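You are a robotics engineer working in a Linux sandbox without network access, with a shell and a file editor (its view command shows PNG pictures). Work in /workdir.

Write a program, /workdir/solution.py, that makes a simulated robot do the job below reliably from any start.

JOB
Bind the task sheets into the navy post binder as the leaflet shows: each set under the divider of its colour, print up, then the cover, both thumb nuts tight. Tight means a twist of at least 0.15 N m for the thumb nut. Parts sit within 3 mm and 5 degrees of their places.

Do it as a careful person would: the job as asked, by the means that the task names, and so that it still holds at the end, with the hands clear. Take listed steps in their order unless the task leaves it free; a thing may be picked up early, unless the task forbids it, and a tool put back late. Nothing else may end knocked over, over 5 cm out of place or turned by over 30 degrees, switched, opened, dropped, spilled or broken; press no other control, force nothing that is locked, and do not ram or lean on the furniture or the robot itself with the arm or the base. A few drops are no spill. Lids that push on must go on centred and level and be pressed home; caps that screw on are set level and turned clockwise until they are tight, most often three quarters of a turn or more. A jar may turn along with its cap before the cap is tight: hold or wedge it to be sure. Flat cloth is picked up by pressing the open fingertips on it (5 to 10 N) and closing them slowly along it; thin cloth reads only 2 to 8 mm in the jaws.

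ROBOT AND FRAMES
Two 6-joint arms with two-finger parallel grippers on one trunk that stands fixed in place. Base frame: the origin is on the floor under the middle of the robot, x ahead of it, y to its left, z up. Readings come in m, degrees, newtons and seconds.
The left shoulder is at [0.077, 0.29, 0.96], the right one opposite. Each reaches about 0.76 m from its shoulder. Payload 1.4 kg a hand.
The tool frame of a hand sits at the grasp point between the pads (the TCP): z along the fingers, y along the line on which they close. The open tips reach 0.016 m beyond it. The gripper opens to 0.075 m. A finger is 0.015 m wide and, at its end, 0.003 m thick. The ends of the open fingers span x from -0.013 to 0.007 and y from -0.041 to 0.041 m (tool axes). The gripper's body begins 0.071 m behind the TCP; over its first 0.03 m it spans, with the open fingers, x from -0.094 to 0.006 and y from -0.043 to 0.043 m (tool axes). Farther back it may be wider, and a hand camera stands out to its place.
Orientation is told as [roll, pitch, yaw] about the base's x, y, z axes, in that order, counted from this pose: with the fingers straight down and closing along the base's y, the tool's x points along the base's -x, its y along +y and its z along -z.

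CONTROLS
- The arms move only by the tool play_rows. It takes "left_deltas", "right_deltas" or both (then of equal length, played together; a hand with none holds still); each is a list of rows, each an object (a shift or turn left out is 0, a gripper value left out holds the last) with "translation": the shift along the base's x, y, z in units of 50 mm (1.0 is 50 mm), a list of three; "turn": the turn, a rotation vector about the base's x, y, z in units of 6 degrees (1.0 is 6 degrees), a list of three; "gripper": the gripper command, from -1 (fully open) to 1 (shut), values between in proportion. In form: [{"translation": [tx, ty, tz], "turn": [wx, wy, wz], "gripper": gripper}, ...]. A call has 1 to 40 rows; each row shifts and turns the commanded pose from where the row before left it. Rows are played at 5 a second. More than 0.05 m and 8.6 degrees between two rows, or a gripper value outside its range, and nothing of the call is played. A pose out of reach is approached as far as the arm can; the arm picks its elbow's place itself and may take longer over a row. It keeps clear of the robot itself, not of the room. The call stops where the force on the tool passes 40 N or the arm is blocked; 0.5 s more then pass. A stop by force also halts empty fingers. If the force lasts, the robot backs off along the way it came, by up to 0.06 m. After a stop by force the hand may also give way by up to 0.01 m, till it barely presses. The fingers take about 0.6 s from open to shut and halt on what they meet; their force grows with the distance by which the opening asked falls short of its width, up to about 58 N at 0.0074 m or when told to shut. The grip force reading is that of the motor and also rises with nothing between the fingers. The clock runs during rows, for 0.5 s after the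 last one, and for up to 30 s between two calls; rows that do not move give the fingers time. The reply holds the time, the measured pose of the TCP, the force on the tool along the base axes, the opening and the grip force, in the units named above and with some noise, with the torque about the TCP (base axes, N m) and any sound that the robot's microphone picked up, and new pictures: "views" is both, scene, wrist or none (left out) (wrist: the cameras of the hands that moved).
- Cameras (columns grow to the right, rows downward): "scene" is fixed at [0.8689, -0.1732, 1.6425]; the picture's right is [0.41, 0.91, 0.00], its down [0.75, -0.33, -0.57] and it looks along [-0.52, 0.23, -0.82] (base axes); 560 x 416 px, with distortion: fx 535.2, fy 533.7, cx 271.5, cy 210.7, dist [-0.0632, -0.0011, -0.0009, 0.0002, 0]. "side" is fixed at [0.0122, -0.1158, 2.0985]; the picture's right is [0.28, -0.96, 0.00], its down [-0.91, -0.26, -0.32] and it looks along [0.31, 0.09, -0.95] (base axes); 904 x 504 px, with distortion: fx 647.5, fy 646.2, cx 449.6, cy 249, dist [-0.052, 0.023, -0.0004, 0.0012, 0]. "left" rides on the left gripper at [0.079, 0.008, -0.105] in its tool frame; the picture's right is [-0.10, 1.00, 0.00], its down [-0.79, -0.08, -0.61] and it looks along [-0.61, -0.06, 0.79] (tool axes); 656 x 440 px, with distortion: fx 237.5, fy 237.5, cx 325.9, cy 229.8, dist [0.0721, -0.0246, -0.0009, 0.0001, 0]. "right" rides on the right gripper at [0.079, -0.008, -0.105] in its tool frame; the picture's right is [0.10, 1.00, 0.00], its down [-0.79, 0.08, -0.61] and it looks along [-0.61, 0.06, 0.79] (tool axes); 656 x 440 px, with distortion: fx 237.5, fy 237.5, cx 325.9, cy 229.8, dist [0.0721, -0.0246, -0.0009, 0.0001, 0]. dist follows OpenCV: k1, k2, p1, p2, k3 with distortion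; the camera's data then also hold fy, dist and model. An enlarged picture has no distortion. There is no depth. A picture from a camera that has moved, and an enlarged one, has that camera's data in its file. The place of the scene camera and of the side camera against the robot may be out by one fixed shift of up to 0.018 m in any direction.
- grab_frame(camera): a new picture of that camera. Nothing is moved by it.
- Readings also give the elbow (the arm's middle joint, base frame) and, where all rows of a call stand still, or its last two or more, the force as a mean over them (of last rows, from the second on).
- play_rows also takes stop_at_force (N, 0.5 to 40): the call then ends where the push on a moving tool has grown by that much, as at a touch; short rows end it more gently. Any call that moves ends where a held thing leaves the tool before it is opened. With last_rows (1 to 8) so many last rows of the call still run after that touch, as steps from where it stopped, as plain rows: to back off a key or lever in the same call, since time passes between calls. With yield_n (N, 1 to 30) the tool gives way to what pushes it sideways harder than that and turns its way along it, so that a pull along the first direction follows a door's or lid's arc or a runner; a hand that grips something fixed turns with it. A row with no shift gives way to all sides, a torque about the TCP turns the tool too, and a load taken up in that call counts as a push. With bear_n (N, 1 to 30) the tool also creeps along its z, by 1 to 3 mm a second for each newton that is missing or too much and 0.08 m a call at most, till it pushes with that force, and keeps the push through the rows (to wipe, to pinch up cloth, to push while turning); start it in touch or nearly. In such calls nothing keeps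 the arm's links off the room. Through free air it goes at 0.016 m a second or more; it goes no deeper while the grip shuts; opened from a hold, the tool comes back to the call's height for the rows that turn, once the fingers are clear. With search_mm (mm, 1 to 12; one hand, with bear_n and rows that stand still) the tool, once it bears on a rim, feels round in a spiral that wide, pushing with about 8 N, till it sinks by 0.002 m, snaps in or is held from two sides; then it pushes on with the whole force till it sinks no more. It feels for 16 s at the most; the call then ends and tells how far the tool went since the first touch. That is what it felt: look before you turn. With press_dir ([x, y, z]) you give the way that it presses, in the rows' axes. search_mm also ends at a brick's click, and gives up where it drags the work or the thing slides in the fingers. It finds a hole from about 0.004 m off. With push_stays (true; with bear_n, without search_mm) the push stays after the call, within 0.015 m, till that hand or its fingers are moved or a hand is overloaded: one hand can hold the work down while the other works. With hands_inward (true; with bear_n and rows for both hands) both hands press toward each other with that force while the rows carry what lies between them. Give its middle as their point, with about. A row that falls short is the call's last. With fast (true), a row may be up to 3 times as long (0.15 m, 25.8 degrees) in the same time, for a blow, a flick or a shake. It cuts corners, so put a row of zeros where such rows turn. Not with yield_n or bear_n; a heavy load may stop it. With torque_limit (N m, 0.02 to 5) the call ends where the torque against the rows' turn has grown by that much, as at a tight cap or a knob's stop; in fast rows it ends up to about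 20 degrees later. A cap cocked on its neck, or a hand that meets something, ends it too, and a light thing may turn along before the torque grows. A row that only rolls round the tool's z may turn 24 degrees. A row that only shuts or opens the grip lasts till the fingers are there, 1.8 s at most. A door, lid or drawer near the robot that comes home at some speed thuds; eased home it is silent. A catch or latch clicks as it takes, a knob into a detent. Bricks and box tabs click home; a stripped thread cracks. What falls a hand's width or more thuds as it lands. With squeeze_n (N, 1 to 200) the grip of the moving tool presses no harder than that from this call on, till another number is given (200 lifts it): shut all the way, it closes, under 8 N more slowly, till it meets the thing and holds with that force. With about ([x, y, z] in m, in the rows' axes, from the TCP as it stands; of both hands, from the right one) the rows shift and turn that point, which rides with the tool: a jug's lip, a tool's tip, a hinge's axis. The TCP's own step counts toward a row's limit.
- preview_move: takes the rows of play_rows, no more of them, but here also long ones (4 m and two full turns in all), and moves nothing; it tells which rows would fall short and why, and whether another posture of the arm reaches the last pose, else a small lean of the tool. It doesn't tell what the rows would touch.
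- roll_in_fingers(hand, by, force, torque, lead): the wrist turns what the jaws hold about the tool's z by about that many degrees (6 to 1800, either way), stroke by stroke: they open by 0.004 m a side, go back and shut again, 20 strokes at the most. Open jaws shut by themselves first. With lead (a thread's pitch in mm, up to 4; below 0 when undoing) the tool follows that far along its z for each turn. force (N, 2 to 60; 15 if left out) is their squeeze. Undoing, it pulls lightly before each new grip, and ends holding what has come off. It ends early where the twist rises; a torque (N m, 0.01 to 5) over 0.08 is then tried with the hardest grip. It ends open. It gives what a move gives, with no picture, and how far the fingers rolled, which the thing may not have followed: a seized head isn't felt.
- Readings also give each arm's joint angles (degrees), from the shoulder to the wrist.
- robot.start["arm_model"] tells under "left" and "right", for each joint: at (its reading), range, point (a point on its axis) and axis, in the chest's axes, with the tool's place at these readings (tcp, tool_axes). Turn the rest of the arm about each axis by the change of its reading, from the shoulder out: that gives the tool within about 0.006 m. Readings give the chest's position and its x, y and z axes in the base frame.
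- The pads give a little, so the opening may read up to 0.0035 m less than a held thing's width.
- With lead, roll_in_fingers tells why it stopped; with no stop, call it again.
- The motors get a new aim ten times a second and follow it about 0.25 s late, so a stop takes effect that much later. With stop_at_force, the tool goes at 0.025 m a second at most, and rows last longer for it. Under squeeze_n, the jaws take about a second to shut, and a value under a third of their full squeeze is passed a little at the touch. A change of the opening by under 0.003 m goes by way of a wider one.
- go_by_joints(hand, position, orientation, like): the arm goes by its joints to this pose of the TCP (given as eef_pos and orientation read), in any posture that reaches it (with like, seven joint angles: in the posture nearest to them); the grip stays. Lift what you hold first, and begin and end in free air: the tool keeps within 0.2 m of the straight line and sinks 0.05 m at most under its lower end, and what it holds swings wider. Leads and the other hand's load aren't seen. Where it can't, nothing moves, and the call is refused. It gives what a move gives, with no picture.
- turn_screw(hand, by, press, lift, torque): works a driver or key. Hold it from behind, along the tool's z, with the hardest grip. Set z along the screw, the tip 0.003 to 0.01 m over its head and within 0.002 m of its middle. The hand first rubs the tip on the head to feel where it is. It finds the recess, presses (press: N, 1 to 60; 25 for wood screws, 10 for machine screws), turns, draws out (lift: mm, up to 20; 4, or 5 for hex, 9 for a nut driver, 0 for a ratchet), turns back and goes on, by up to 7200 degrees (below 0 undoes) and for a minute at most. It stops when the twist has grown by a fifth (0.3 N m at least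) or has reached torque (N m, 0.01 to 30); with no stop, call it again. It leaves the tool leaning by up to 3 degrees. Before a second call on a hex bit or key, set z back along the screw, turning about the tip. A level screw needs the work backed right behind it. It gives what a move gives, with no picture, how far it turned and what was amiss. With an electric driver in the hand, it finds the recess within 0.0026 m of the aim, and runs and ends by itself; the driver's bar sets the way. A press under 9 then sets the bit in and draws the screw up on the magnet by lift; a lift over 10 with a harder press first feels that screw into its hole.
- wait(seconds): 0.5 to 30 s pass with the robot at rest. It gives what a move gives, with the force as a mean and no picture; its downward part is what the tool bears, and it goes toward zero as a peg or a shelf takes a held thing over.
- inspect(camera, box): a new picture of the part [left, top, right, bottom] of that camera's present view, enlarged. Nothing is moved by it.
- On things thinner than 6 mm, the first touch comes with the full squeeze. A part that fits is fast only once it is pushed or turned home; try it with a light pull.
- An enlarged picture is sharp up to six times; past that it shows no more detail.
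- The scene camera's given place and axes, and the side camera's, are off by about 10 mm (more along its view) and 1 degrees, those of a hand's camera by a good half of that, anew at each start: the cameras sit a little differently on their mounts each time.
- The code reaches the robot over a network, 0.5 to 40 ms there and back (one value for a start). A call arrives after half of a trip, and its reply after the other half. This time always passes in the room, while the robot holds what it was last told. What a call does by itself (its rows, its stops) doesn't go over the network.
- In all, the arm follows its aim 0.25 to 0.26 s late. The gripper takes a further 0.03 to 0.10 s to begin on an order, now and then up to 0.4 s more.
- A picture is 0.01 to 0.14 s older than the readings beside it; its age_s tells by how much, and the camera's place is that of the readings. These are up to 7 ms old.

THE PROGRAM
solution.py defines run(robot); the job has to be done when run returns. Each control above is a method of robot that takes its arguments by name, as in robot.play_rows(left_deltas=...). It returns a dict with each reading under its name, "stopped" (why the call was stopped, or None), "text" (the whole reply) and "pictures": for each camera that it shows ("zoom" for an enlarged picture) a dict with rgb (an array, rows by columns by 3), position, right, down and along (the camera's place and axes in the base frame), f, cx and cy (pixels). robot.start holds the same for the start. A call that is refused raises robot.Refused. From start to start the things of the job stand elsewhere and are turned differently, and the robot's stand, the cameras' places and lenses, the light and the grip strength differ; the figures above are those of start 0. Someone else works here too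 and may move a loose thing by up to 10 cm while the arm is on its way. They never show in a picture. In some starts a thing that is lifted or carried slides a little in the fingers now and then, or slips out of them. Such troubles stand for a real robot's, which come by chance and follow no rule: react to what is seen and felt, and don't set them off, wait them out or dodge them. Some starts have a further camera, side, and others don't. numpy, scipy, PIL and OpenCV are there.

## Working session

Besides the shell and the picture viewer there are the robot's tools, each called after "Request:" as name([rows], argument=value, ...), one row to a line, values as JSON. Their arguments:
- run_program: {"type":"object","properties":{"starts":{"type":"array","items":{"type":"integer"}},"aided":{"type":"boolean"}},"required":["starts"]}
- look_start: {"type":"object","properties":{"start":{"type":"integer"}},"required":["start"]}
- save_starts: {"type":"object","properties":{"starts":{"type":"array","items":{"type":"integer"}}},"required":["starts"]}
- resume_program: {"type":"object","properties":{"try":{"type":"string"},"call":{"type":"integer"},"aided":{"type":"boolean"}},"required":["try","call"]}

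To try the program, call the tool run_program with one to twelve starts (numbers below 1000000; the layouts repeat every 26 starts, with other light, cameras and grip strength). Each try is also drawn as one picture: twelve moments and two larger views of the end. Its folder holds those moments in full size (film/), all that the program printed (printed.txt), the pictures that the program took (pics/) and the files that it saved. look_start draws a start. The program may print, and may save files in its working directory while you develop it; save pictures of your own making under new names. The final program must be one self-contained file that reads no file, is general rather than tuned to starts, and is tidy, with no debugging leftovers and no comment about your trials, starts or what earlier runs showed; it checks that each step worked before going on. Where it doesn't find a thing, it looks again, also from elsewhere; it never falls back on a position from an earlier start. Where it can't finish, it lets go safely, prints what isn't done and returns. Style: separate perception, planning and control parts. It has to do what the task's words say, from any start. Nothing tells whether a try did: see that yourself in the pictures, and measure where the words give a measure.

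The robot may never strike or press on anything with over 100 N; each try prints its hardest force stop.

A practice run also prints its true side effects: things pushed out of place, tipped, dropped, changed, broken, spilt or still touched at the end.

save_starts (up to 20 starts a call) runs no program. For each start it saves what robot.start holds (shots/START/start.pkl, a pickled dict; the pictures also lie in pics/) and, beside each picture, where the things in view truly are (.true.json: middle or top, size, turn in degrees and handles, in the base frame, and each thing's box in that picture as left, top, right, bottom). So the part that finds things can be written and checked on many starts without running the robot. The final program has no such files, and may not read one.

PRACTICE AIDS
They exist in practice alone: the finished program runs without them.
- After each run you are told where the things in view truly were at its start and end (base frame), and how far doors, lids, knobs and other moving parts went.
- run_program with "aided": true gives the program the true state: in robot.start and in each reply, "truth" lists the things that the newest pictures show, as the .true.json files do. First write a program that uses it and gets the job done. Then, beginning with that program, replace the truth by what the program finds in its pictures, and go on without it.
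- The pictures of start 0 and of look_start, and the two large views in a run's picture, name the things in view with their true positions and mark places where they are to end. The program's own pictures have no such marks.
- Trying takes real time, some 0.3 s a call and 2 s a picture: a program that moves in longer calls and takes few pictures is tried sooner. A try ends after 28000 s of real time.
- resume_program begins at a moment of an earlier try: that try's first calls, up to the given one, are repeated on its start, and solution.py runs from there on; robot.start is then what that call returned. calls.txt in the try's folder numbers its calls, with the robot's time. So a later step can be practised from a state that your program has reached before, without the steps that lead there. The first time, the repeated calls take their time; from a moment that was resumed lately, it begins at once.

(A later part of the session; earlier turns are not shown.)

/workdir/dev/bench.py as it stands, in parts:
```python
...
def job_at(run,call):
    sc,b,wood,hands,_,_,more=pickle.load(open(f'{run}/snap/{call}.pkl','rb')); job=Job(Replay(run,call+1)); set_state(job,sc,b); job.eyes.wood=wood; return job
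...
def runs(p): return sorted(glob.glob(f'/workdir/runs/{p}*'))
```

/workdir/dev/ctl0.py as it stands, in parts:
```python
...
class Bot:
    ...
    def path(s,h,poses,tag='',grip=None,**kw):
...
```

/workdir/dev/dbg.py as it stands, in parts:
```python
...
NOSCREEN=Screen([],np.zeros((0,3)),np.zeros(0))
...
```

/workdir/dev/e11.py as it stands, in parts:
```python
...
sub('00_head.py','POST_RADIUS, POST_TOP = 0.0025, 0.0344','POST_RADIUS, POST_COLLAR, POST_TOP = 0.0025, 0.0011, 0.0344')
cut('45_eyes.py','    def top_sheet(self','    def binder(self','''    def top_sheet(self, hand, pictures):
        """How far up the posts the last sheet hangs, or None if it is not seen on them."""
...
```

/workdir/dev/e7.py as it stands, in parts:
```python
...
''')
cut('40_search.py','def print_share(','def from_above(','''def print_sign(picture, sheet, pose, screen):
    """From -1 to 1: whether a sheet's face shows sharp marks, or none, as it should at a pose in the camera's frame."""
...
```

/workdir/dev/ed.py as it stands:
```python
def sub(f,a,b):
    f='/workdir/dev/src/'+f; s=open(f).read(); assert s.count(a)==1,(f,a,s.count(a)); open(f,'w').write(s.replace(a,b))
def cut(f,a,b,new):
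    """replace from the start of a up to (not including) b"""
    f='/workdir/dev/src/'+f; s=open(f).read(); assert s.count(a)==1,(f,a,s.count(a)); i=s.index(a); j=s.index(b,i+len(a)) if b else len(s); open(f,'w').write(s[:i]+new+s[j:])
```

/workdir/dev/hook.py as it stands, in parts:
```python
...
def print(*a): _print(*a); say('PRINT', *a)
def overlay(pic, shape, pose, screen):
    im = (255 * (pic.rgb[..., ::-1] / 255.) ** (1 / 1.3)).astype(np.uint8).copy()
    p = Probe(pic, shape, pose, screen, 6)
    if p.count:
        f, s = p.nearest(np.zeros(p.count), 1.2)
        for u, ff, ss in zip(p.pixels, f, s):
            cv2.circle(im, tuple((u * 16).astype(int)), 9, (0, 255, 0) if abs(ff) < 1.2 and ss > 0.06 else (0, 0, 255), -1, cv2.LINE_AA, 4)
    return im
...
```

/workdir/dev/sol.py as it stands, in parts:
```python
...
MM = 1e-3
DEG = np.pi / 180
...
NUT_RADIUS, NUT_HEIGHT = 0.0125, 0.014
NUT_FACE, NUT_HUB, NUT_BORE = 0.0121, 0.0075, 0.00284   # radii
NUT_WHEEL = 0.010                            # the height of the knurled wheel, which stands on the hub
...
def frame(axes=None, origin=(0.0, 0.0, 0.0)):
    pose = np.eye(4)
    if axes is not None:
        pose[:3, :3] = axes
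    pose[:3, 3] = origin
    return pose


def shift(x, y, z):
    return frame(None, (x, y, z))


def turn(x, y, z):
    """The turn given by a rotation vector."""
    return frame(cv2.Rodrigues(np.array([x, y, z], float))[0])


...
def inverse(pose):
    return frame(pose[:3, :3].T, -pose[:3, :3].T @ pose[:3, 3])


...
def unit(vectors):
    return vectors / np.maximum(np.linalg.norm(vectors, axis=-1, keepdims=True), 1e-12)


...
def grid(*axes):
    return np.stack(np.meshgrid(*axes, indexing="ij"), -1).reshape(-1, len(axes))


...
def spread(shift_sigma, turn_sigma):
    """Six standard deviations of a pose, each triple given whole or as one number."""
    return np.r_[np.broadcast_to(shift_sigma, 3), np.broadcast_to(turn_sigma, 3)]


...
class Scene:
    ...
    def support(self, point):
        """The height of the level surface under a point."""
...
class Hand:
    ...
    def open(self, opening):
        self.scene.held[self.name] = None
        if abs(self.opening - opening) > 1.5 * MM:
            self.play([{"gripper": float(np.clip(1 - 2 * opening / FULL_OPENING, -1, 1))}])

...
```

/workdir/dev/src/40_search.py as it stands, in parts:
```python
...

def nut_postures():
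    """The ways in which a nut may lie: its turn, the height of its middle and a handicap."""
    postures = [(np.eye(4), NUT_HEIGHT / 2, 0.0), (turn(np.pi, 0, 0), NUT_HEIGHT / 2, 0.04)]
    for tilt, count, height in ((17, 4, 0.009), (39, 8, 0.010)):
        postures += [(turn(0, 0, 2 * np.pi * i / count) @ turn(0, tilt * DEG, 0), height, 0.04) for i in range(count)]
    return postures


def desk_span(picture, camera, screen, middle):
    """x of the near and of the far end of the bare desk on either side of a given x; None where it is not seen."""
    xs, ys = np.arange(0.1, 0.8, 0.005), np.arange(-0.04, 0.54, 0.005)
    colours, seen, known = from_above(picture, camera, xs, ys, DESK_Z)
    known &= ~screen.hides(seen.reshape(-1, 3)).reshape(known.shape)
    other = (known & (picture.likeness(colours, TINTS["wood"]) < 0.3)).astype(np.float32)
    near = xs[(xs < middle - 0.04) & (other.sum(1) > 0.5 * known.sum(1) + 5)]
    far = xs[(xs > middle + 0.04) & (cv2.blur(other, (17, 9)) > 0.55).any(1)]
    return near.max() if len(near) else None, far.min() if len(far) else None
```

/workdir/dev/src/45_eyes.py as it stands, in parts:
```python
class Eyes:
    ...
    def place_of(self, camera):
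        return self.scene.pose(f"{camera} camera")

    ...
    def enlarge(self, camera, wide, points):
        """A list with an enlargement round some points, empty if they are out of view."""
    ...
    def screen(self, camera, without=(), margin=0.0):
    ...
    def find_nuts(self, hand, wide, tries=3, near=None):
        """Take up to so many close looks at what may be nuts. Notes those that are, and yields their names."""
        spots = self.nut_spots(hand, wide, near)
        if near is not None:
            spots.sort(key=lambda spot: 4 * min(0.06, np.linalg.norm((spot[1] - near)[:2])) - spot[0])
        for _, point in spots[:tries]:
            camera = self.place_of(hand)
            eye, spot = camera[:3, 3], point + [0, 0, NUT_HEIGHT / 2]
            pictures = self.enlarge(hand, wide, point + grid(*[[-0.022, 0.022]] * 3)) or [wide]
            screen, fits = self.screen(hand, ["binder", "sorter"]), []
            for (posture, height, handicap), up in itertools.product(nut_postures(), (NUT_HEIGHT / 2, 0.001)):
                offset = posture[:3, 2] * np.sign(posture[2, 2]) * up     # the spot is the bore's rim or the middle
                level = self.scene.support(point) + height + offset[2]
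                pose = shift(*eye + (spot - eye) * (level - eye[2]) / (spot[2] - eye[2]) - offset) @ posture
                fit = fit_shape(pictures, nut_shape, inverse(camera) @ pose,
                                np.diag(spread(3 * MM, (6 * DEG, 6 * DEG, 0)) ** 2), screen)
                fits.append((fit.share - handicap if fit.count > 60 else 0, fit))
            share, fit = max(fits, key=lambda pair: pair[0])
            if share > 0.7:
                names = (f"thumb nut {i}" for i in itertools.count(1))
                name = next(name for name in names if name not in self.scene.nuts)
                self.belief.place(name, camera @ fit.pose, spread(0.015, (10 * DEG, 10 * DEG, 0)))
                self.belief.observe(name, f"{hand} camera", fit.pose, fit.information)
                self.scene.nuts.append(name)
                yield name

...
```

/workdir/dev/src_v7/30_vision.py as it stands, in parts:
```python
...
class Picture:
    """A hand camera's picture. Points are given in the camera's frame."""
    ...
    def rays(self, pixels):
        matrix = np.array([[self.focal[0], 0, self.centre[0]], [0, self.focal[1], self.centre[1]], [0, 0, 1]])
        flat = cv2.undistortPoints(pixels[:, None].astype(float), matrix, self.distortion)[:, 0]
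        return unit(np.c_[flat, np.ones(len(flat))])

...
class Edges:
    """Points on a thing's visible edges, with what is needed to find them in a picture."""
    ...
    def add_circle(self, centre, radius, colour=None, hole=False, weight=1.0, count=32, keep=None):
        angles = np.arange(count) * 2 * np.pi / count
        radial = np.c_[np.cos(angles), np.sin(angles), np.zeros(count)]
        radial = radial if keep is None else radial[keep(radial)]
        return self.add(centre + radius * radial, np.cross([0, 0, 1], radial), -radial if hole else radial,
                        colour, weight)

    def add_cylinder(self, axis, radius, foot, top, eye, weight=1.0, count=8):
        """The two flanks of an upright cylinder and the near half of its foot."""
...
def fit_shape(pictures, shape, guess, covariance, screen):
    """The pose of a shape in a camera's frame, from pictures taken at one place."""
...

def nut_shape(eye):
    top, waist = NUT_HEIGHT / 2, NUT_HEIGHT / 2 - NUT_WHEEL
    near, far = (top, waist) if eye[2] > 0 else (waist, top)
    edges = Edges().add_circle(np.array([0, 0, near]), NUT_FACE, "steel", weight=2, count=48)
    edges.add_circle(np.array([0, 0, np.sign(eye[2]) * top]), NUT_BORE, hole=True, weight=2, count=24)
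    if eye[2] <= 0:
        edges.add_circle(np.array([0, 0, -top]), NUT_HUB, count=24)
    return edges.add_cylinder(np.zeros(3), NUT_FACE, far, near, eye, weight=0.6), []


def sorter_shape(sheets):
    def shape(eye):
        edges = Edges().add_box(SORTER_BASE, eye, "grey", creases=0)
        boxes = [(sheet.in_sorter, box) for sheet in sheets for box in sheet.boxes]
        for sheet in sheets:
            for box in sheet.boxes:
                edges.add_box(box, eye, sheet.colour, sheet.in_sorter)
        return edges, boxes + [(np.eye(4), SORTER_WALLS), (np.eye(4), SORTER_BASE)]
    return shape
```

View /workdir/out/a.png

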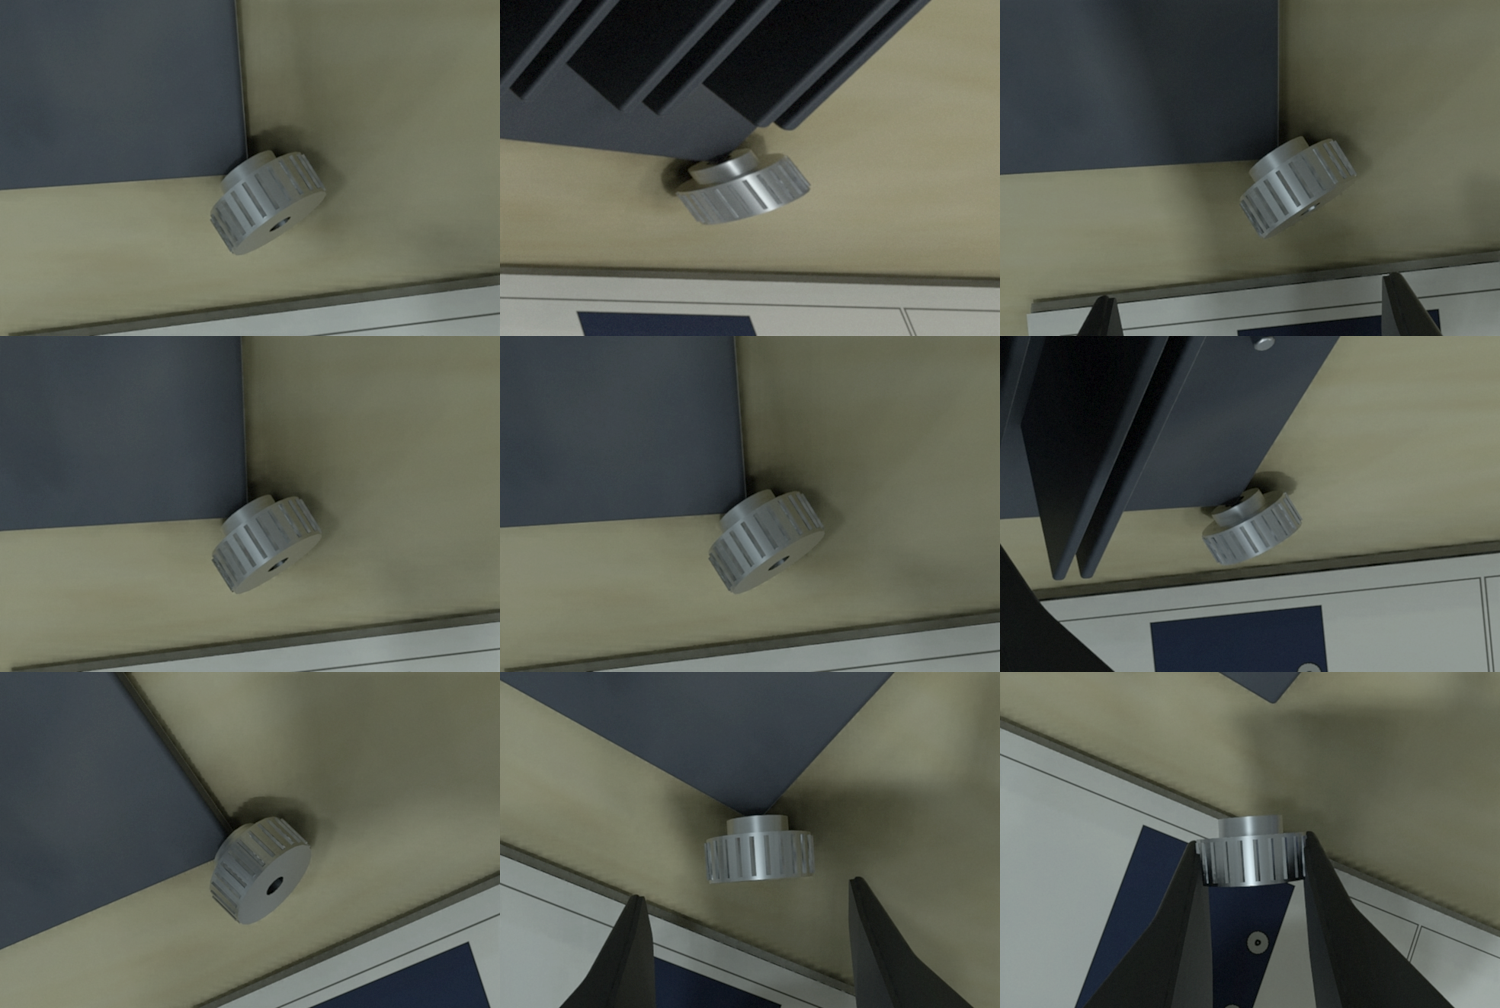

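```bash
cd /workdir/dev; grep -n "NUT_" src/00_head.py; sed -n '1,262p' src/30_vision.py
```

```text
49:NUT_RADIUS, NUT_HEIGHT = 0.0125, 0.014
50:NUT_FACE, NUT_HUB, NUT_BORE = 0.0121, 0.0075, 0.00284   # radii
51:NUT_WHEEL = 0.010                            # the height of the knurled wheel, which stands on the hub
52:NUT_BOX = (-np.array([NUT_RADIUS, NUT_RADIUS, NUT_HEIGHT / 2]), np.array([NUT_RADIUS, NUT_RADIUS, NUT_HEIGHT / 2]))
# =============================================================================================
# Perception
# =============================================================================================

# Tints as (log red/green, log blue/green) against the desk's wood, with their tolerance.
TINTS = {
    "wood": (0.0, 0.0, 0.11),
    "grey": (-0.08, 0.29, 0.13),
    "steel": (-0.06, 0.25, 0.13),
    "navy": (-0.31, 0.73, 0.22),
    "blue": (-0.58, 0.53, 0.22),
    "pale blue": (-0.20, 0.42, 0.17),
    "pink": (0.58, 0.43, 0.22),
    "pale pink": (0.14, 0.36, 0.16),
    "yellow": (0.22, -0.85, 0.35),
    "pale yellow": (-0.04, -0.13, 0.15),
}

# How much brighter the outside of an edge may be than its inside, as a range of logarithms.
ANY_SHADE, DARK, NOT_DARK = (-9.0, 9.0), (0.0, 9.0), (-9.0, 0.6)


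class Picture:
    """A hand camera's picture. Points are given in the camera's frame."""

    def __init__(self, data, wood=(0.0, 0.0)):
        self.focal = np.array([data["f"], data.get("fy", data["f"])])
        self.centre = np.array([data["cx"], data["cy"]])
        self.distortion = np.array(data.get("dist", np.zeros(5)), float)
        self.size = np.array(data["rgb"].shape[1::-1])
        self.rgb = data["rgb"].astype(np.float32)
        self.wood = np.array(wood, np.float32)

    def project(self, points):
        flat = points[..., :2] / np.maximum(points[..., 2:], 1e-3)
        if self.distortion.any():
            k1, k2, p1, p2, _ = self.distortion
            x, y = flat[..., 0], flat[..., 1]
            r2 = np.minimum(x * x + y * y, 3.2)
            scale = 1 + k1 * r2 + k2 * r2 * r2
            flat = np.stack([x * scale + 2 * p1 * x * y + p2 * (r2 + 2 * x * x),
                             y * scale + p1 * (r2 + 2 * y * y) + 2 * p2 * x * y], -1)
        return flat * self.focal + self.centre

    def rays(self, pixels):
        matrix = np.array([[self.focal[0], 0, self.centre[0]], [0, self.focal[1], self.centre[1]], [0, 0, 1]])
        flat = cv2.undistortPoints(pixels[:, None].astype(float), matrix, self.distortion)[:, 0]
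        return unit(np.c_[flat, np.ones(len(flat))])

    def contains(self, pixels, border=3):
        return ((pixels >= border) & (pixels <= self.size - 1 - border)).all(-1)

    def colours(self, pixels):
        flat = pixels.reshape(-1, 2).astype(np.float32)
        padded = np.pad(flat, ((0, -len(flat) % 1024), (0, 0))).reshape(-1, 1024, 2)
        values = cv2.remap(self.rgb, padded, None, cv2.INTER_LINEAR, borderMode=cv2.BORDER_REPLICATE)
        return values.reshape(-1, 3)[:len(flat)].reshape(pixels.shape[:-1] + (3,))

    def tint(self, colours):
        logs = np.log(colours + 6)
        return logs[..., ::2] - logs[..., 1:2] - self.wood

    def likeness(self, colours, tint):
        """From 0 to 1: how well colours match a tint (two numbers and a tolerance)."""
        tint = np.asarray(tint, np.float32)
        return np.exp(-0.5 * np.square(self.tint(colours) - tint[..., :2]).sum(-1) / tint[..., 2] ** 2)


class Edges:
    """Points on a thing's visible edges, with what is needed to find them in a picture."""

    def __init__(self):
        self.runs = []

    def add(self, points, tangents, outward, colour=None, weight=1.0, shade=ANY_SHADE):
        """One edge. With a colour, that colour is expected inside of it and not outside."""
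        count = len(points)
        tint = TINTS[colour] if colour else (0, 0, 1e3)
        self.runs.append([points] + [np.broadcast_to(v, (count, 3)) for v in (tangents, outward, tint)]
                         + [np.broadcast_to(shade, (count, 2)), np.full(count, weight), np.full(count, len(self.runs))])
        return self

    def add_line(self, start, end, outward, colour=None, weight=1.0, spacing=2.5 * MM, shade=ANY_SHADE):
        count = int(np.linalg.norm(end - start) / spacing)
        if count >= 2:
            self.add(start + np.outer((np.arange(count) + 0.5) / count, end - start), unit(end - start),
                     outward, colour, weight, shade)

    def add_box(self, box, eye, colour, pose=np.eye(4), creases=0.5, shade=ANY_SHADE):
        low, high = box
        local_eye = move(inverse(pose), eye)
        for axis in range(3):
            a, b = (axis + 1) % 3, (axis + 2) % 3
            for side_a, side_b in itertools.product((0, 1), repeat=2):
                start = low.copy()
                start[a], start[b] = box[side_a][a], box[side_b][b]
                end = start.copy()
                end[axis] = high[axis]
                normals = np.eye(3)[[a, b]] * np.array([[2 * side_a - 1], [2 * side_b - 1]])
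                facing = normals @ (local_eye - start) > 0
                outward = pose[:3, :3] @ normals.sum(0)
                if facing.sum() == 1:
                    self.add_line(move(pose, start), move(pose, end), outward, colour, shade=shade)
                elif facing.all() and creases:
                    self.add_line(move(pose, start), move(pose, end), outward, None, creases)
        return self

    def add_circle(self, centre, radius, colour=None, hole=False, weight=1.0, count=32, keep=None):
        angles = np.arange(count) * 2 * np.pi / count
        radial = np.c_[np.cos(angles), np.sin(angles), np.zeros(count)]
        radial = radial if keep is None else radial[keep(radial)]
        return self.add(centre + radius * radial, np.cross([0, 0, 1], radial), -radial if hole else radial,
                        colour, weight)

    def add_cylinder(self, axis, radius, foot, top, eye, weight=1.0, count=8):
        """The two flanks of an upright cylinder and the near half of its foot."""
        near = unit((eye - axis) * [1, 1, 0])
        angle = np.arccos(min(1.0, radius / np.linalg.norm((eye - axis)[:2])))
        for side in (-angle, angle):
            outward = move(turn(0, 0, side), near)
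            heights = np.outer(foot + (top - foot) * (np.arange(count) + 0.5) / count, [0, 0, 1])
            self.add(axis + radius * outward + heights, np.array([0.0, 0.0, 1.0]), outward, None, weight)
        return self.add_circle(axis + [0, 0, foot], radius, weight=weight, count=3 * count,
                               keep=lambda radial: radial @ near > np.cos(angle) + 0.2)

    def arrays(self):
        return [np.concatenate(column) for column in zip(*self.runs)]


@dataclass
class Screen:
    """What may hide things from a camera, in the camera's frame."""
    boxes: list      # (pose, (low, high))
    centres: np.ndarray = ()
    radii: np.ndarray = ()

    def free_range(self, rays, own_boxes=()):
        """How far the camera sees along each of some unit vectors."""
        ranges = np.full(len(rays), np.inf)
        for pose, (low, high) in list(self.boxes) + list(own_boxes):
            eye, way = inverse(pose)[:3, 3], rays @ pose[:3, :3]
            way = np.where(np.abs(way) < 1e-9, 1e-9, way)
            first, last = (low - eye) / way, (high - eye) / way
            enter, leave = np.minimum(first, last).max(1), np.maximum(first, last).min(1)
            ranges = np.where((enter < leave) & (leave > 0), np.minimum(ranges, enter), ranges)
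        if len(self.radii):
            along = rays @ self.centres.T
            inside = self.radii ** 2 - np.square(self.centres).sum(1) + along ** 2
            half = np.sqrt(np.maximum(inside, 0))
            ranges = np.minimum(ranges, np.where((inside > 0) & (along + half > 0), along - half, np.inf).min(1))
        return ranges

    def hides(self, points, own_boxes=()):
        return self.free_range(unit(points), own_boxes) < np.linalg.norm(points, axis=1)


class Probe:
    """The colours across each visible edge point of a thing at a guessed pose, in one picture."""

    def __init__(self, picture, shape, pose, screen, reach):
        edges, boxes = shape(inverse(pose)[:3, 3])
        points, tangents, outward, tints, shades, weights, runs = edges.arrays()
        seen = move(pose, points)
        across = unit(np.cross(seen, tangents @ pose[:3, :3].T))
        across *= np.sign((across * (outward @ pose[:3, :3].T)).sum(1))[:, None]
        pixels = picture.project(seen)
        keep = (seen[:, 2] > 0.02) & picture.contains(pixels, 5)
        beside = seen + 0.4 * MM * across - 0.6 * MM * unit(seen)
        keep[keep] = ~screen.hides(beside[keep], [(pose @ at, box) for at, box in boxes])
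        points, pixels, self.runs = points[keep], pixels[keep], runs[keep]
        self.points, self.pixels, self.weights = points, pixels, weights[keep]
        self.count = len(points)
        if not self.count:
            return
        along = unit(picture.project(move(pose, points + 1e-4 * tangents[keep])) - pixels)
        normals = along[:, ::-1] * [1, -1]
        normals *= np.sign((normals * (picture.project((seen + 1e-4 * across)[keep]) - pixels)).sum(1))[:, None]
        self.normals = normals
        self.jacobian = np.stack([((picture.project(move(pose @ to_pose(step), points)) - pixels) * normals).sum(1)
                                  for step in 1e-5 * np.eye(6)], 1) / 1e-5
        self.reach = reach
        offsets = np.arange(-reach - 3, reach + 4)
        line = pixels[:, None] + offsets[:, None] * normals[:, None]
        colours = np.mean([picture.colours(line + s * along[:, None]) for s in (-1.2, 0, 1.2)], 0)
        slope = gaussian_filter1d(colours, 0.9, axis=1, order=1)
        self.slope = np.linalg.norm(slope, axis=2)[:, 3:-3]
        contrast = np.linalg.norm(slope / (gaussian_filter1d(colours, 2.0, axis=1) + 25), axis=2)[:, 3:-3]
        like = picture.likeness(gaussian_filter1d(colours, 0.7, axis=1), tints[keep][:, None])
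        fitting = np.where(tints[keep][:, 2:] > 1, 0.6,
                           0.2 + 0.4 * like[:, 1:-5] + 0.4 * np.clip(2 * (like[:, 1:-5] - like[:, 5:-1]), -0.4, 1))
        peak = self.slope >= np.maximum(np.roll(self.slope, 1, 1), np.roll(self.slope, -1, 1))
        peak &= picture.contains(line[:, 3:-3], 1)
        shade = np.log((colours[:, 5:-1].sum(2) + 20) / (colours[:, 1:-5].sum(2) + 20))
        peak &= (shades[keep, :1] < shade) & (shade < shades[keep, 1:])
        peak[:, [0, -1]] = False
        self.peaks = peak * fitting * contrast ** 2 / (contrast ** 2 + 0.06 ** 2)

    def nearest(self, expected, window):
        """For each point the best edge near the expected offset: its offset and its strength."""
        offsets = np.arange(-self.reach, self.reach + 1)
        best = (self.peaks * np.exp(-0.5 * ((offsets - expected[:, None]) / window) ** 2)).argmax(1)
        best, rows = np.clip(best, 1, 2 * self.reach - 1), np.arange(self.count)
        before, at, after = (self.slope[rows, best + i] for i in (-1, 0, 1))
        fraction = np.clip(0.5 * (after - before) / np.maximum(2 * at - before - after, 1e-6), -0.5, 0.5)
        return offsets[best] + fraction, self.peaks[rows, best]


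@dataclass
class Fit:
    pose: np.ndarray
    information: np.ndarray
    share: float = 0.0      # of the edge points in view that lie on an edge in the picture
    count: int = 0
    strength: float = 0.0   # the same share, with faint edges counting less


def search_edges(probes, covariance, rng):
    """The pose step that puts the most edge points on edges: an annealed random search."""
    root = np.linalg.cholesky(covariance + 1e-14 * np.eye(6))
    chosen = [rng.permutation(probe.count)[:500 // len(probes)] for probe in probes]
    slopes = np.vstack([probe.jacobian[rows] for probe, rows in zip(probes, chosen)]) @ root
    peaks = np.vstack([probe.peaks[rows] * probe.weights[rows, None] for probe, rows in zip(probes, chosen)])
    reach, rows = probes[0].reach, np.arange(len(peaks))
    typical = np.sqrt(np.square(slopes).sum(1).mean())
    swarm, blur = rng.normal(size=(2500, 6)), max(1.0, typical / 2.5)
    for _ in range(9):
        offsets = np.arange(-reach, reach + 1)
        bell = np.exp(-0.5 * ((offsets[:, None] - offsets) / blur) ** 2)
        field = np.pad((peaks[:, :, None] * bell).max(1), ((0, 0), (1, 1)))
        at = np.clip(np.rint(swarm @ slopes.T).astype(int) + reach + 1, 0, 2 * reach + 2)
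        score = field[rows, at].mean(1) - 0.0015 * np.square(swarm).sum(1)
        elite = swarm[np.argsort(-score)[:60]]
        pairs = rng.integers(0, len(elite), (3, 900))
        swarm = np.vstack([elite, elite[pairs[0] // 2] + 0.55 * (elite[pairs[1]] - elite[pairs[2]])])
        blur = max(0.9, blur * 0.75)
    return root @ elite[0]


def fit_shape(pictures, shape, guess, covariance, screen):
    """The pose of a shape in a camera's frame, from pictures taken at one place."""
    rng = np.random.default_rng(0)
    pose, prior = guess, np.linalg.inv(covariance + 1e-14 * np.eye(6))

    def probe_all(reach):
        return [p for p in (Probe(picture, shape, pose, screen, reach) for picture in pictures) if p.count >= 6]

    for scale in (1.0, 0.15):
        probes = probe_all(4)
        if not probes:
            return Fit(guess, np.zeros((6, 6)))
        widest = max(np.sqrt(np.percentile(((p.jacobian @ covariance) * p.jacobian).sum(1), 85)) for p in probes)
        if scale * widest > 0.7:
            probes = probe_all(int(np.clip(2.5 * scale * widest + 3, 5, 60)))
            pose = pose @ to_pose(search_edges(probes, covariance * scale ** 2, rng))
    for window in (2.0, 1.2):
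        probes = probe_all(6)
        if not probes:
            return Fit(guess, np.zeros((6, 6)))
        jacobian, step = np.vstack([p.jacobian for p in probes]), np.zeros(6)
        weights = np.concatenate([p.weights * np.minimum(1, 14 / np.bincount(p.runs)[p.runs]) for p in probes])
        for _ in range(5):
            found, strength = map(np.concatenate, zip(*(p.nearest(p.jacobian @ step, window) for p in probes)))
```

```bash
cd /workdir/dev; sed -n '262,282p' src/30_vision.py; cat > /tmp/e3.py <<'EOF'
import sys; sys.path.insert(0,'/workdir/dev')
from ed import *
cut('30_vision.py','def nut_shape(eye):','def sorter_shape','''def nut_shape(eye):
    top, waist = NUT_HEIGHT / 2, NUT_HEIGHT / 2 - NUT_WHEEL
    near, far = (top, waist) if eye[2] > 0 else (waist, top)
    steep = abs(unit(eye)[2])
    edges = Edges().add_circle(np.array([0, 0, near]), NUT_FACE, "steel", weight=2, count=48,
                               keep=lambda radial: (radial @ eye < 0) | (steep > 0.45))
    if steep > 0.3:
        edges.add_circle(np.array([0, 0, np.sign(eye[2]) * top]), NUT_BORE, hole=True, weight=2, count=24)
    if eye[2] <= 0:
        edges.add_circle(np.array([0, 0, -top]), NUT_HUB, count=24)
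    if steep < 0.55:
        edges.add_cylinder(np.zeros(3), NUT_HUB, -top, waist, eye)
    edges.add_cylinder(np.zeros(3), NUT_FACE, far, near, eye, weight=0.6 if steep > 0.55 else 1.5)
    half = NUT_FACE * np.array([np.cos(15 * DEG), np.sin(15 * DEG)])
    slab = np.r_[-half, waist + 0.5 * MM], np.r_[half, top - 0.5 * MM]
    return edges, [(turn(0, 0, angle * DEG), slab) for angle in range(0, 180, 30) if steep < 0.55]


''')
cut('40_search.py','def nut_postures():','def desk_span','''def fit_loose_nut(pictures, camera, screen, point, floor):
    """The best fit of a nut, in any of the ways in which it may lie, whose bore or middle shows at a point."""
    postures = [(np.eye(4), NUT_HEIGHT / 2, 0.0), (turn(np.pi, 0, 0), NUT_HEIGHT / 2, 0.04)]
    for tilt, count, height in ((17, 4, 0.009), (41, 12, 0.010)):
        postures += [(turn(0, 0, 2 * np.pi * i / count) @ turn(0, tilt * DEG, 0), height, 0.04) for i in range(count)]
    eye, spot, fits = camera[:3, 3], point + [0, 0, NUT_HEIGHT / 2], []
    for posture, height, handicap in postures:
        axis = posture[:3, 2] * np.sign(posture[2, 2])
        offset = axis * NUT_HEIGHT / 2 * np.clip(2 * axis @ unit(eye - spot) - 0.4, 0.2, 1)
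        pose = shift(*eye + (spot - eye) * (floor + height + offset[2] - eye[2]) / (spot[2] - eye[2]) - offset) @ posture
        fit = fit_shape(pictures, nut_shape, inverse(camera) @ pose,
                        np.diag(spread(3 * MM, (6 * DEG, 6 * DEG, 0)) ** 2), screen)
        fits.append((fit.share - handicap if fit.count > 50 else 0, fit))
    return max(fits, key=lambda pair: pair[0])


''')
cut('45_eyes.py','''            camera = self.place_of(hand)
            eye, spot''','            if share > 0.7:','''            camera, screen = self.place_of(hand), self.screen(hand, ["binder", "sorter"])
            pictures = self.enlarge(hand, wide, point + grid(*[[-0.022, 0.022]] * 3)) or [wide]
            share, fit = fit_loose_nut(pictures, camera, screen, point, self.scene.support(point))
''')
EOF
python3 /tmp/e3.py; python3 build.py; cat > t19.py <<'EOF'
from bench import *
import time
run=runs('033_start142')[0]
job=job_at(runs('032_start142')[0],369); e=job.eyes
files=sorted((f for f in glob.glob(f'{run}/pics/*.png')),key=lambda f:int(os.path.basename(f).split('_')[0]))
def load(f):
    d=json.load(open(f[:-4]+'.json')); d['rgb']=cv2.imread(f)[...,::-1].copy(); return d
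ims=[]
for a,b in zip(files,files[1:]):
    if 'zoom' not in b or 'zoom' in a or int(os.path.basename(b)[:3])<418: continue
    hand=a.split('_')[-1][:-4]; d=load(a); z=load(b)
    P=Picture(d,e.wood[hand]); Z=Picture(z,e.wood[hand]); cam=frame(Rotation.from_matrix(np.c_[d['right'],d['down'],d['along']]).as_matrix(),d['position'])
    ray=cam[:3,:3]@Z.rays(Z.size[None]/2)[0]; pt=cam[:3,3]+ray*(0.759-cam[2,3])/ray[2]
    if int(os.path.basename(b)[:3])>521: break
    t=time.time(); sh,fit=fit_loose_nut([Z],cam,NOSCREEN,pt,0.75); T=cam@fit.pose
    print(os.path.basename(b),pt.round(3),f'{sh:.2f} {fit.strength:.2f} {fit.count}',T[:3,3].round(3),T[:3,2].round(2),round(time.time()-t,1))
    ims.append(cv2.resize(overlay(Z,nut_shape,fit.pose,NOSCREEN)[70:370,178:478],(300,300)))
while len(ims)%5: ims.append(ims[0]*0)
cv2.imwrite('/workdir/out/a.jpg',np.vstack([np.hstack(ims[i:i+5]) for i in range(0,len(ims),5)]))
EOF
export OMP_NUM_THREADS=1 OPENBLAS_NUM_THREADS=1; python3 t19.py
```

```text
            found, strength = map(np.concatenate, zip(*(p.nearest(p.jacobian @ step, window) for p in probes)))
            miss = found - jacobian @ step
            trust = weights * np.minimum(1, strength / 0.3) / (1 + (miss / (0.5 * window)) ** 2) ** 2 / 0.45 ** 2
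            information = jacobian.T @ (jacobian * trust[:, None])
            step = np.linalg.solve(information + prior,
                                   jacobian.T @ (trust * found) - prior @ to_step(inverse(guess) @ pose))
        pose = pose @ to_pose(step)
    hit = (np.abs(found - jacobian @ step) < 1.2) & (strength > 0.06)
    weights = np.concatenate([p.weights for p in probes])
    return Fit(pose, information, np.average(hit, weights=weights), len(hit),
               np.average(hit * np.minimum(1, strength / 0.35), weights=weights))


# Corners of a finger's outline, in the tool's frame with the gripper shut.
FINGER = np.array([[4.6, 0, 16], [-8.5, 0, 16], [6.2, 1.9, 14.5], [6.9, 6.3, -13.3], [7.4, 23.7, -56.2],
                   [-45.1, 1.1, -31]]) * MM


def finger_shape(opening):
    def shape(_):
        edges = Edges()
420_zoom.png [0.58 0.06 0.76] 0.47 0.38 98 [0.59 0.06 0.76] [0.12 0.58 0.8 ] 1.2
426_zoom.png [0.56 0.07 0.76] 0.48 0.48 69 [0.56 0.08 0.75] [0.29 0.18 0.94] 1.2
430_zoom.png [0.49 0.31 0.76] 0.16 0.19 86 [0.5  0.31 0.77] [ 0.62 -0.27  0.74] 1.1
433_zoom.png [0.57 0.06 0.76] 0.46 0.48 76 [0.58 0.05 0.76] [0.6  0.02 0.8 ] 0.9
438_zoom.png [0.58 0.06 0.76] 0.35 0.30 98 [0.59 0.06 0.76] [0.03 0.1  0.99] 1.0
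442_zoom.png [0.58 0.06 0.76] 0.45 0.42 76 [0.59 0.06 0.76] [0.57 0.59 0.57] 1.2
448_zoom.png [0.58 0.06 0.76] 0.43 0.35 98 [0.59 0.06 0.76] [0.09 0.58 0.81] 1.0
454_zoom.png [0.56 0.07 0.76] 0.38 0.31 122 [0.56 0.08 0.76] [-0.23  0.22 -0.95] 1.0
458_zoom.png [0.5  0.3  0.76] 0.23 0.26 76 [0.5  0.3  0.77] [ 0.81 -0.26  0.53] 1.0
461_zoom.png [0.57 0.06 0.76] 0.84 0.86 69 [0.58 0.06 0.76] [0.14 0.34 0.93] 0.8
470_zoom.png [0.58 0.06 0.76] 0.70 0.64 70 [0.59 0.06 0.76] [0.48 0.49 0.73] 1.3
476_zoom.png [0.56 0.07 0.76] 0.73 0.73 69 [0.56 0.08 0.76] [0.33 0.15 0.93] 1.3
480_zoom.png [0.49 0.31 0.76] 0.16 0.19 84 [0.5  0.31 0.76] [ 0.58 -0.26  0.77] 1.3
483_zoom.png [0.57 0.06 0.76] 0.77 0.79 70 [0.58 0.06 0.76] [0.13 0.36 0.92] 0.9
492_zoom.png [0.58 0.06 0.76] 0.50 0.49 56 [0.59 0.06 0.75] [0.65 0.49 0.58] 1.0
501_zoom.png [0.38 0.3  0.76] 0.59 0.41 76 [0.38 0.3  0.76] [0.24 0.83 0.5 ] 0.9
504_zoom.png [0.57 0.06 0.76] 0.81 0.84 69 [0.58 0.06 0.76] [0.14 0.33 0.93] 0.8
515_zoom.png [0.59 0.06 0.76] 0.75 0.76 87 [0.59 0.06 0.76] [0.48 0.48 0.73] 0.9
518_zoom.png [0.58 0.07 0.76] 0.82 0.79 75 [0.59 0.07 0.76] [0.51 0.48 0.71] 1.0
521_zoom.png [0.58 0.07 0.76] 0.81 0.78 76 [0.58 0.07 0.76] [0.51 0.48 0.72] 0.9
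```

View /workdir/out/a.jpg

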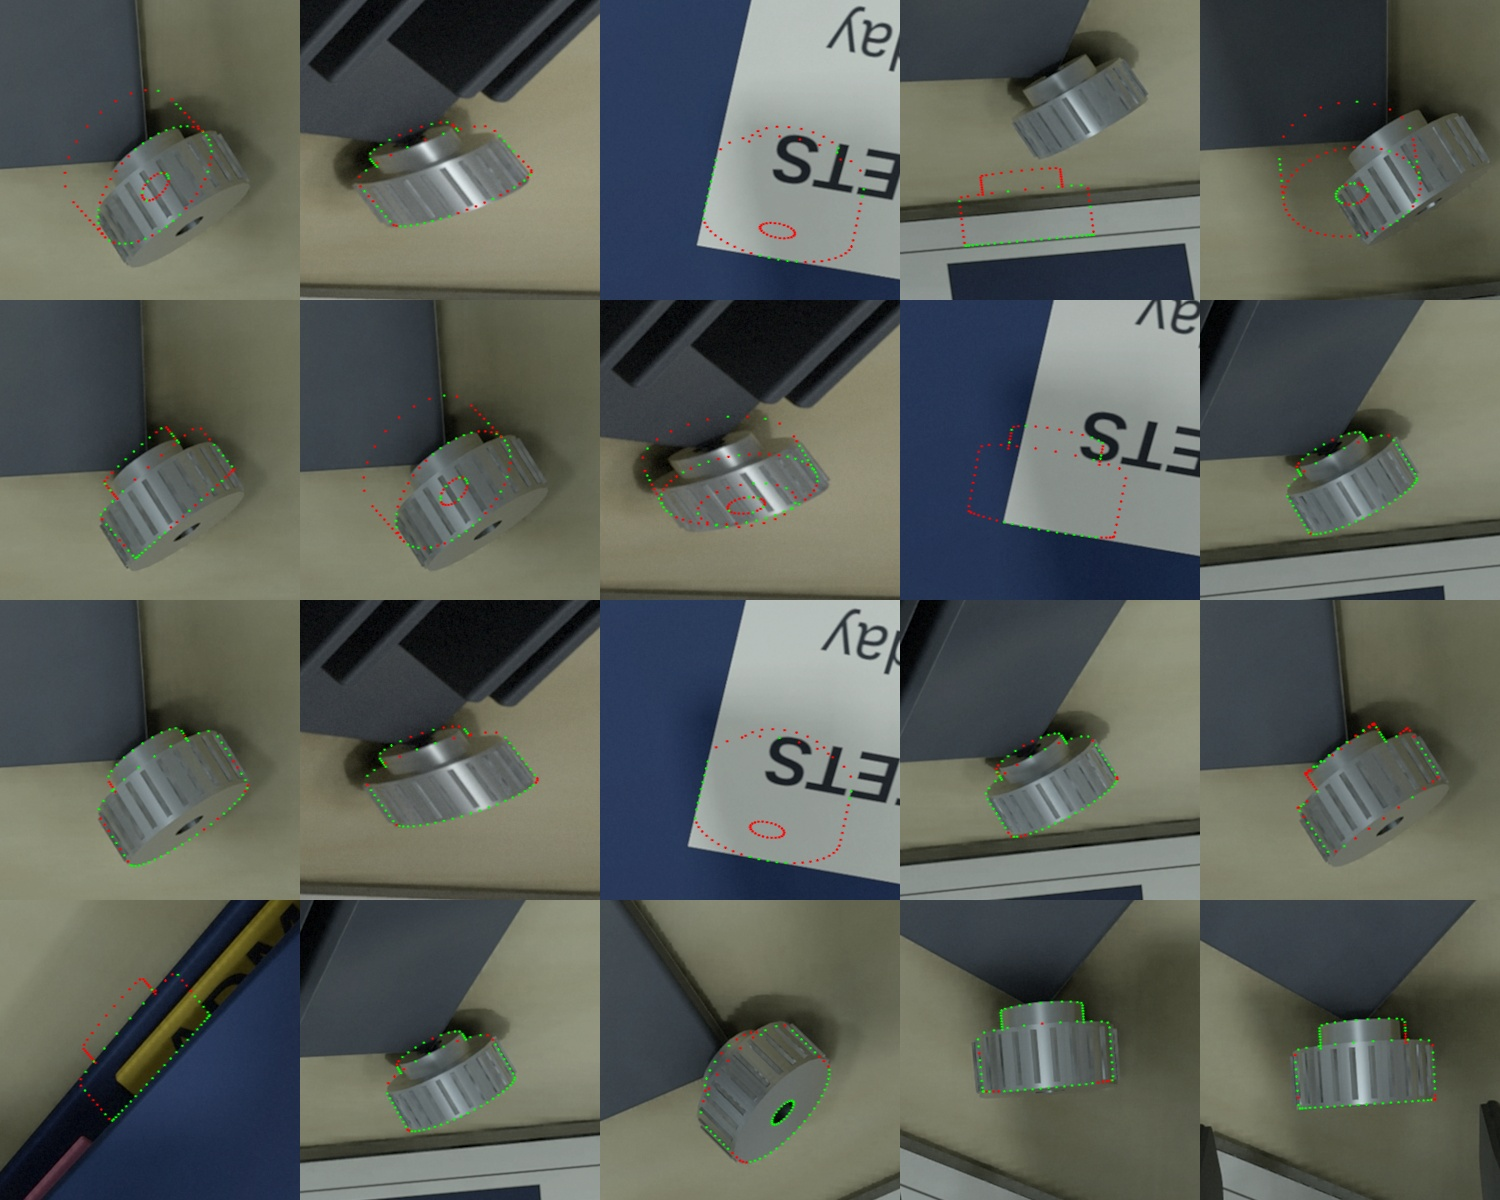

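```bash
cd /workdir/dev; cat > /tmp/e4.py <<'EOF'
import sys; sys.path.insert(0,'/workdir/dev')
from ed import *
sub('30_vision.py',"def add_cylinder(self, axis, radius, foot, top, eye, weight=1.0, count=8):","def add_cylinder(self, axis, radius, foot, top, eye, colour=None, weight=1.0, count=8):")
sub('30_vision.py',"np.array([0.0, 0.0, 1.0]), outward, None, weight)","np.array([0.0, 0.0, 1.0]), outward, colour, weight)")
sub('30_vision.py',"edges.add_cylinder(np.zeros(3), NUT_FACE, far, near, eye, weight=0.6 if steep > 0.55 else 1.5)","edges.add_cylinder(np.zeros(3), NUT_FACE, far, near, eye, *((None, 0.6) if steep > 0.55 else (\"steel\", 1.5)))")
sub('40_search.py',"np.diag(spread(3 * MM, (6 * DEG, 6 * DEG, 0)) ** 2), screen)\n        fits.append((fit.share - handicap if fit.count > 50 else 0, fit))",
"np.diag(spread(4 * MM, (6 * DEG, 6 * DEG, 0)) ** 2), screen)\n        bore_shows = fit.count > 60 and abs(unit(inverse(fit.pose)[:3, 3])[2]) > 0.3\n        fits.append((fit.share * bore_shows - handicap, fit))")
EOF
python3 /tmp/e4.py; grep -n "add_cylinder" src/*; python3 build.py; export OMP_NUM_THREADS=1 OPENBLAS_NUM_THREADS=1; python3 t19.py
```

```text
src/30_vision.py:115:    def add_cylinder(self, axis, radius, foot, top, eye, colour=None, weight=1.0, count=8):
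src/30_vision.py:297:            edges.add_cylinder(post, POST_RADIUS, THREAD_FOOT, POST_TOP - 2 * MM, eye, weight=2)
src/30_vision.py:361:        edges.add_cylinder(np.zeros(3), NUT_HUB, -top, waist, eye)
src/30_vision.py:362:    edges.add_cylinder(np.zeros(3), NUT_FACE, far, near, eye, *((None, 0.6) if steep > 0.55 else ("steel", 1.5)))
420_zoom.png [0.58 0.06 0.76] 0.42 0.35 98 [0.59 0.06 0.75] [0.12 0.57 0.81] 1.3
426_zoom.png [0.56 0.07 0.76] 0.43 0.38 108 [0.56 0.07 0.76] [ 0.21 -0.07  0.97] 1.2
430_zoom.png [0.49 0.31 0.76] 0.14 0.18 93 [0.5  0.31 0.76] [-0.35  0.01  0.94] 1.1
433_zoom.png [0.57 0.06 0.76] 0.23 0.23 98 [0.57 0.06 0.77] [-0.44  0.46  0.77] 1.1
438_zoom.png [0.58 0.06 0.76] 0.38 0.28 107 [0.59 0.06 0.75] [0.04 0.59 0.81] 1.1
442_zoom.png [0.58 0.06 0.76] 0.48 0.36 98 [0.58 0.06 0.76] [0.1  0.55 0.83] 1.1
448_zoom.png [0.58 0.06 0.76] 0.43 0.29 98 [0.59 0.07 0.75] [0.1  0.05 0.99] 1.1
454_zoom.png [0.56 0.07 0.76] 0.48 0.36 108 [0.56 0.08 0.75] [ 0.23 -0.17  0.96] 1.1
458_zoom.png [0.5  0.3  0.76] 0.15 0.14 98 [0.5  0.31 0.76] [0.17 0.22 0.96] 1.1
461_zoom.png [0.57 0.06 0.76] 0.51 0.43 85 [0.57 0.06 0.76] [-0.01  0.25  0.97] 1.0
470_zoom.png [0.58 0.06 0.76] 0.41 0.32 98 [0.59 0.06 0.76] [0.11 0.57 0.82] 1.1
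476_zoom.png [0.56 0.07 0.76] 0.49 0.39 98 [0.56 0.07 0.76] [ 0.3  -0.32  0.9 ] 1.1
480_zoom.png [0.49 0.31 0.76] 0.17 0.20 93 [0.49 0.31 0.76] [-0.33 -0.    0.94] 1.2
483_zoom.png [0.57 0.06 0.76] 0.45 0.42 98 [0.57 0.06 0.76] [-0.07 -0.09  0.99] 1.0
492_zoom.png [0.58 0.06 0.76] 0.44 0.37 98 [0.59 0.06 0.75] [0.1  0.57 0.81] 1.1
501_zoom.png [0.38 0.3  0.76] 0.26 0.20 98 [0.38 0.3  0.75] [0.34 0.03 0.94] 1.1
504_zoom.png [0.57 0.06 0.76] 0.52 0.49 125 [0.57 0.06 0.76] [ 0.03 -0.23 -0.97] 1.0
515_zoom.png [0.59 0.06 0.76] 0.80 0.79 86 [0.59 0.06 0.76] [0.49 0.48 0.73] 1.1
518_zoom.png [0.58 0.07 0.76] 0.46 0.34 98 [0.59 0.07 0.75] [0.03 0.21 0.98] 1.1
521_zoom.png [0.58 0.07 0.76] 0.42 0.36 98 [0.58 0.06 0.76] [-0.23  0.62  0.75] 1.1
```

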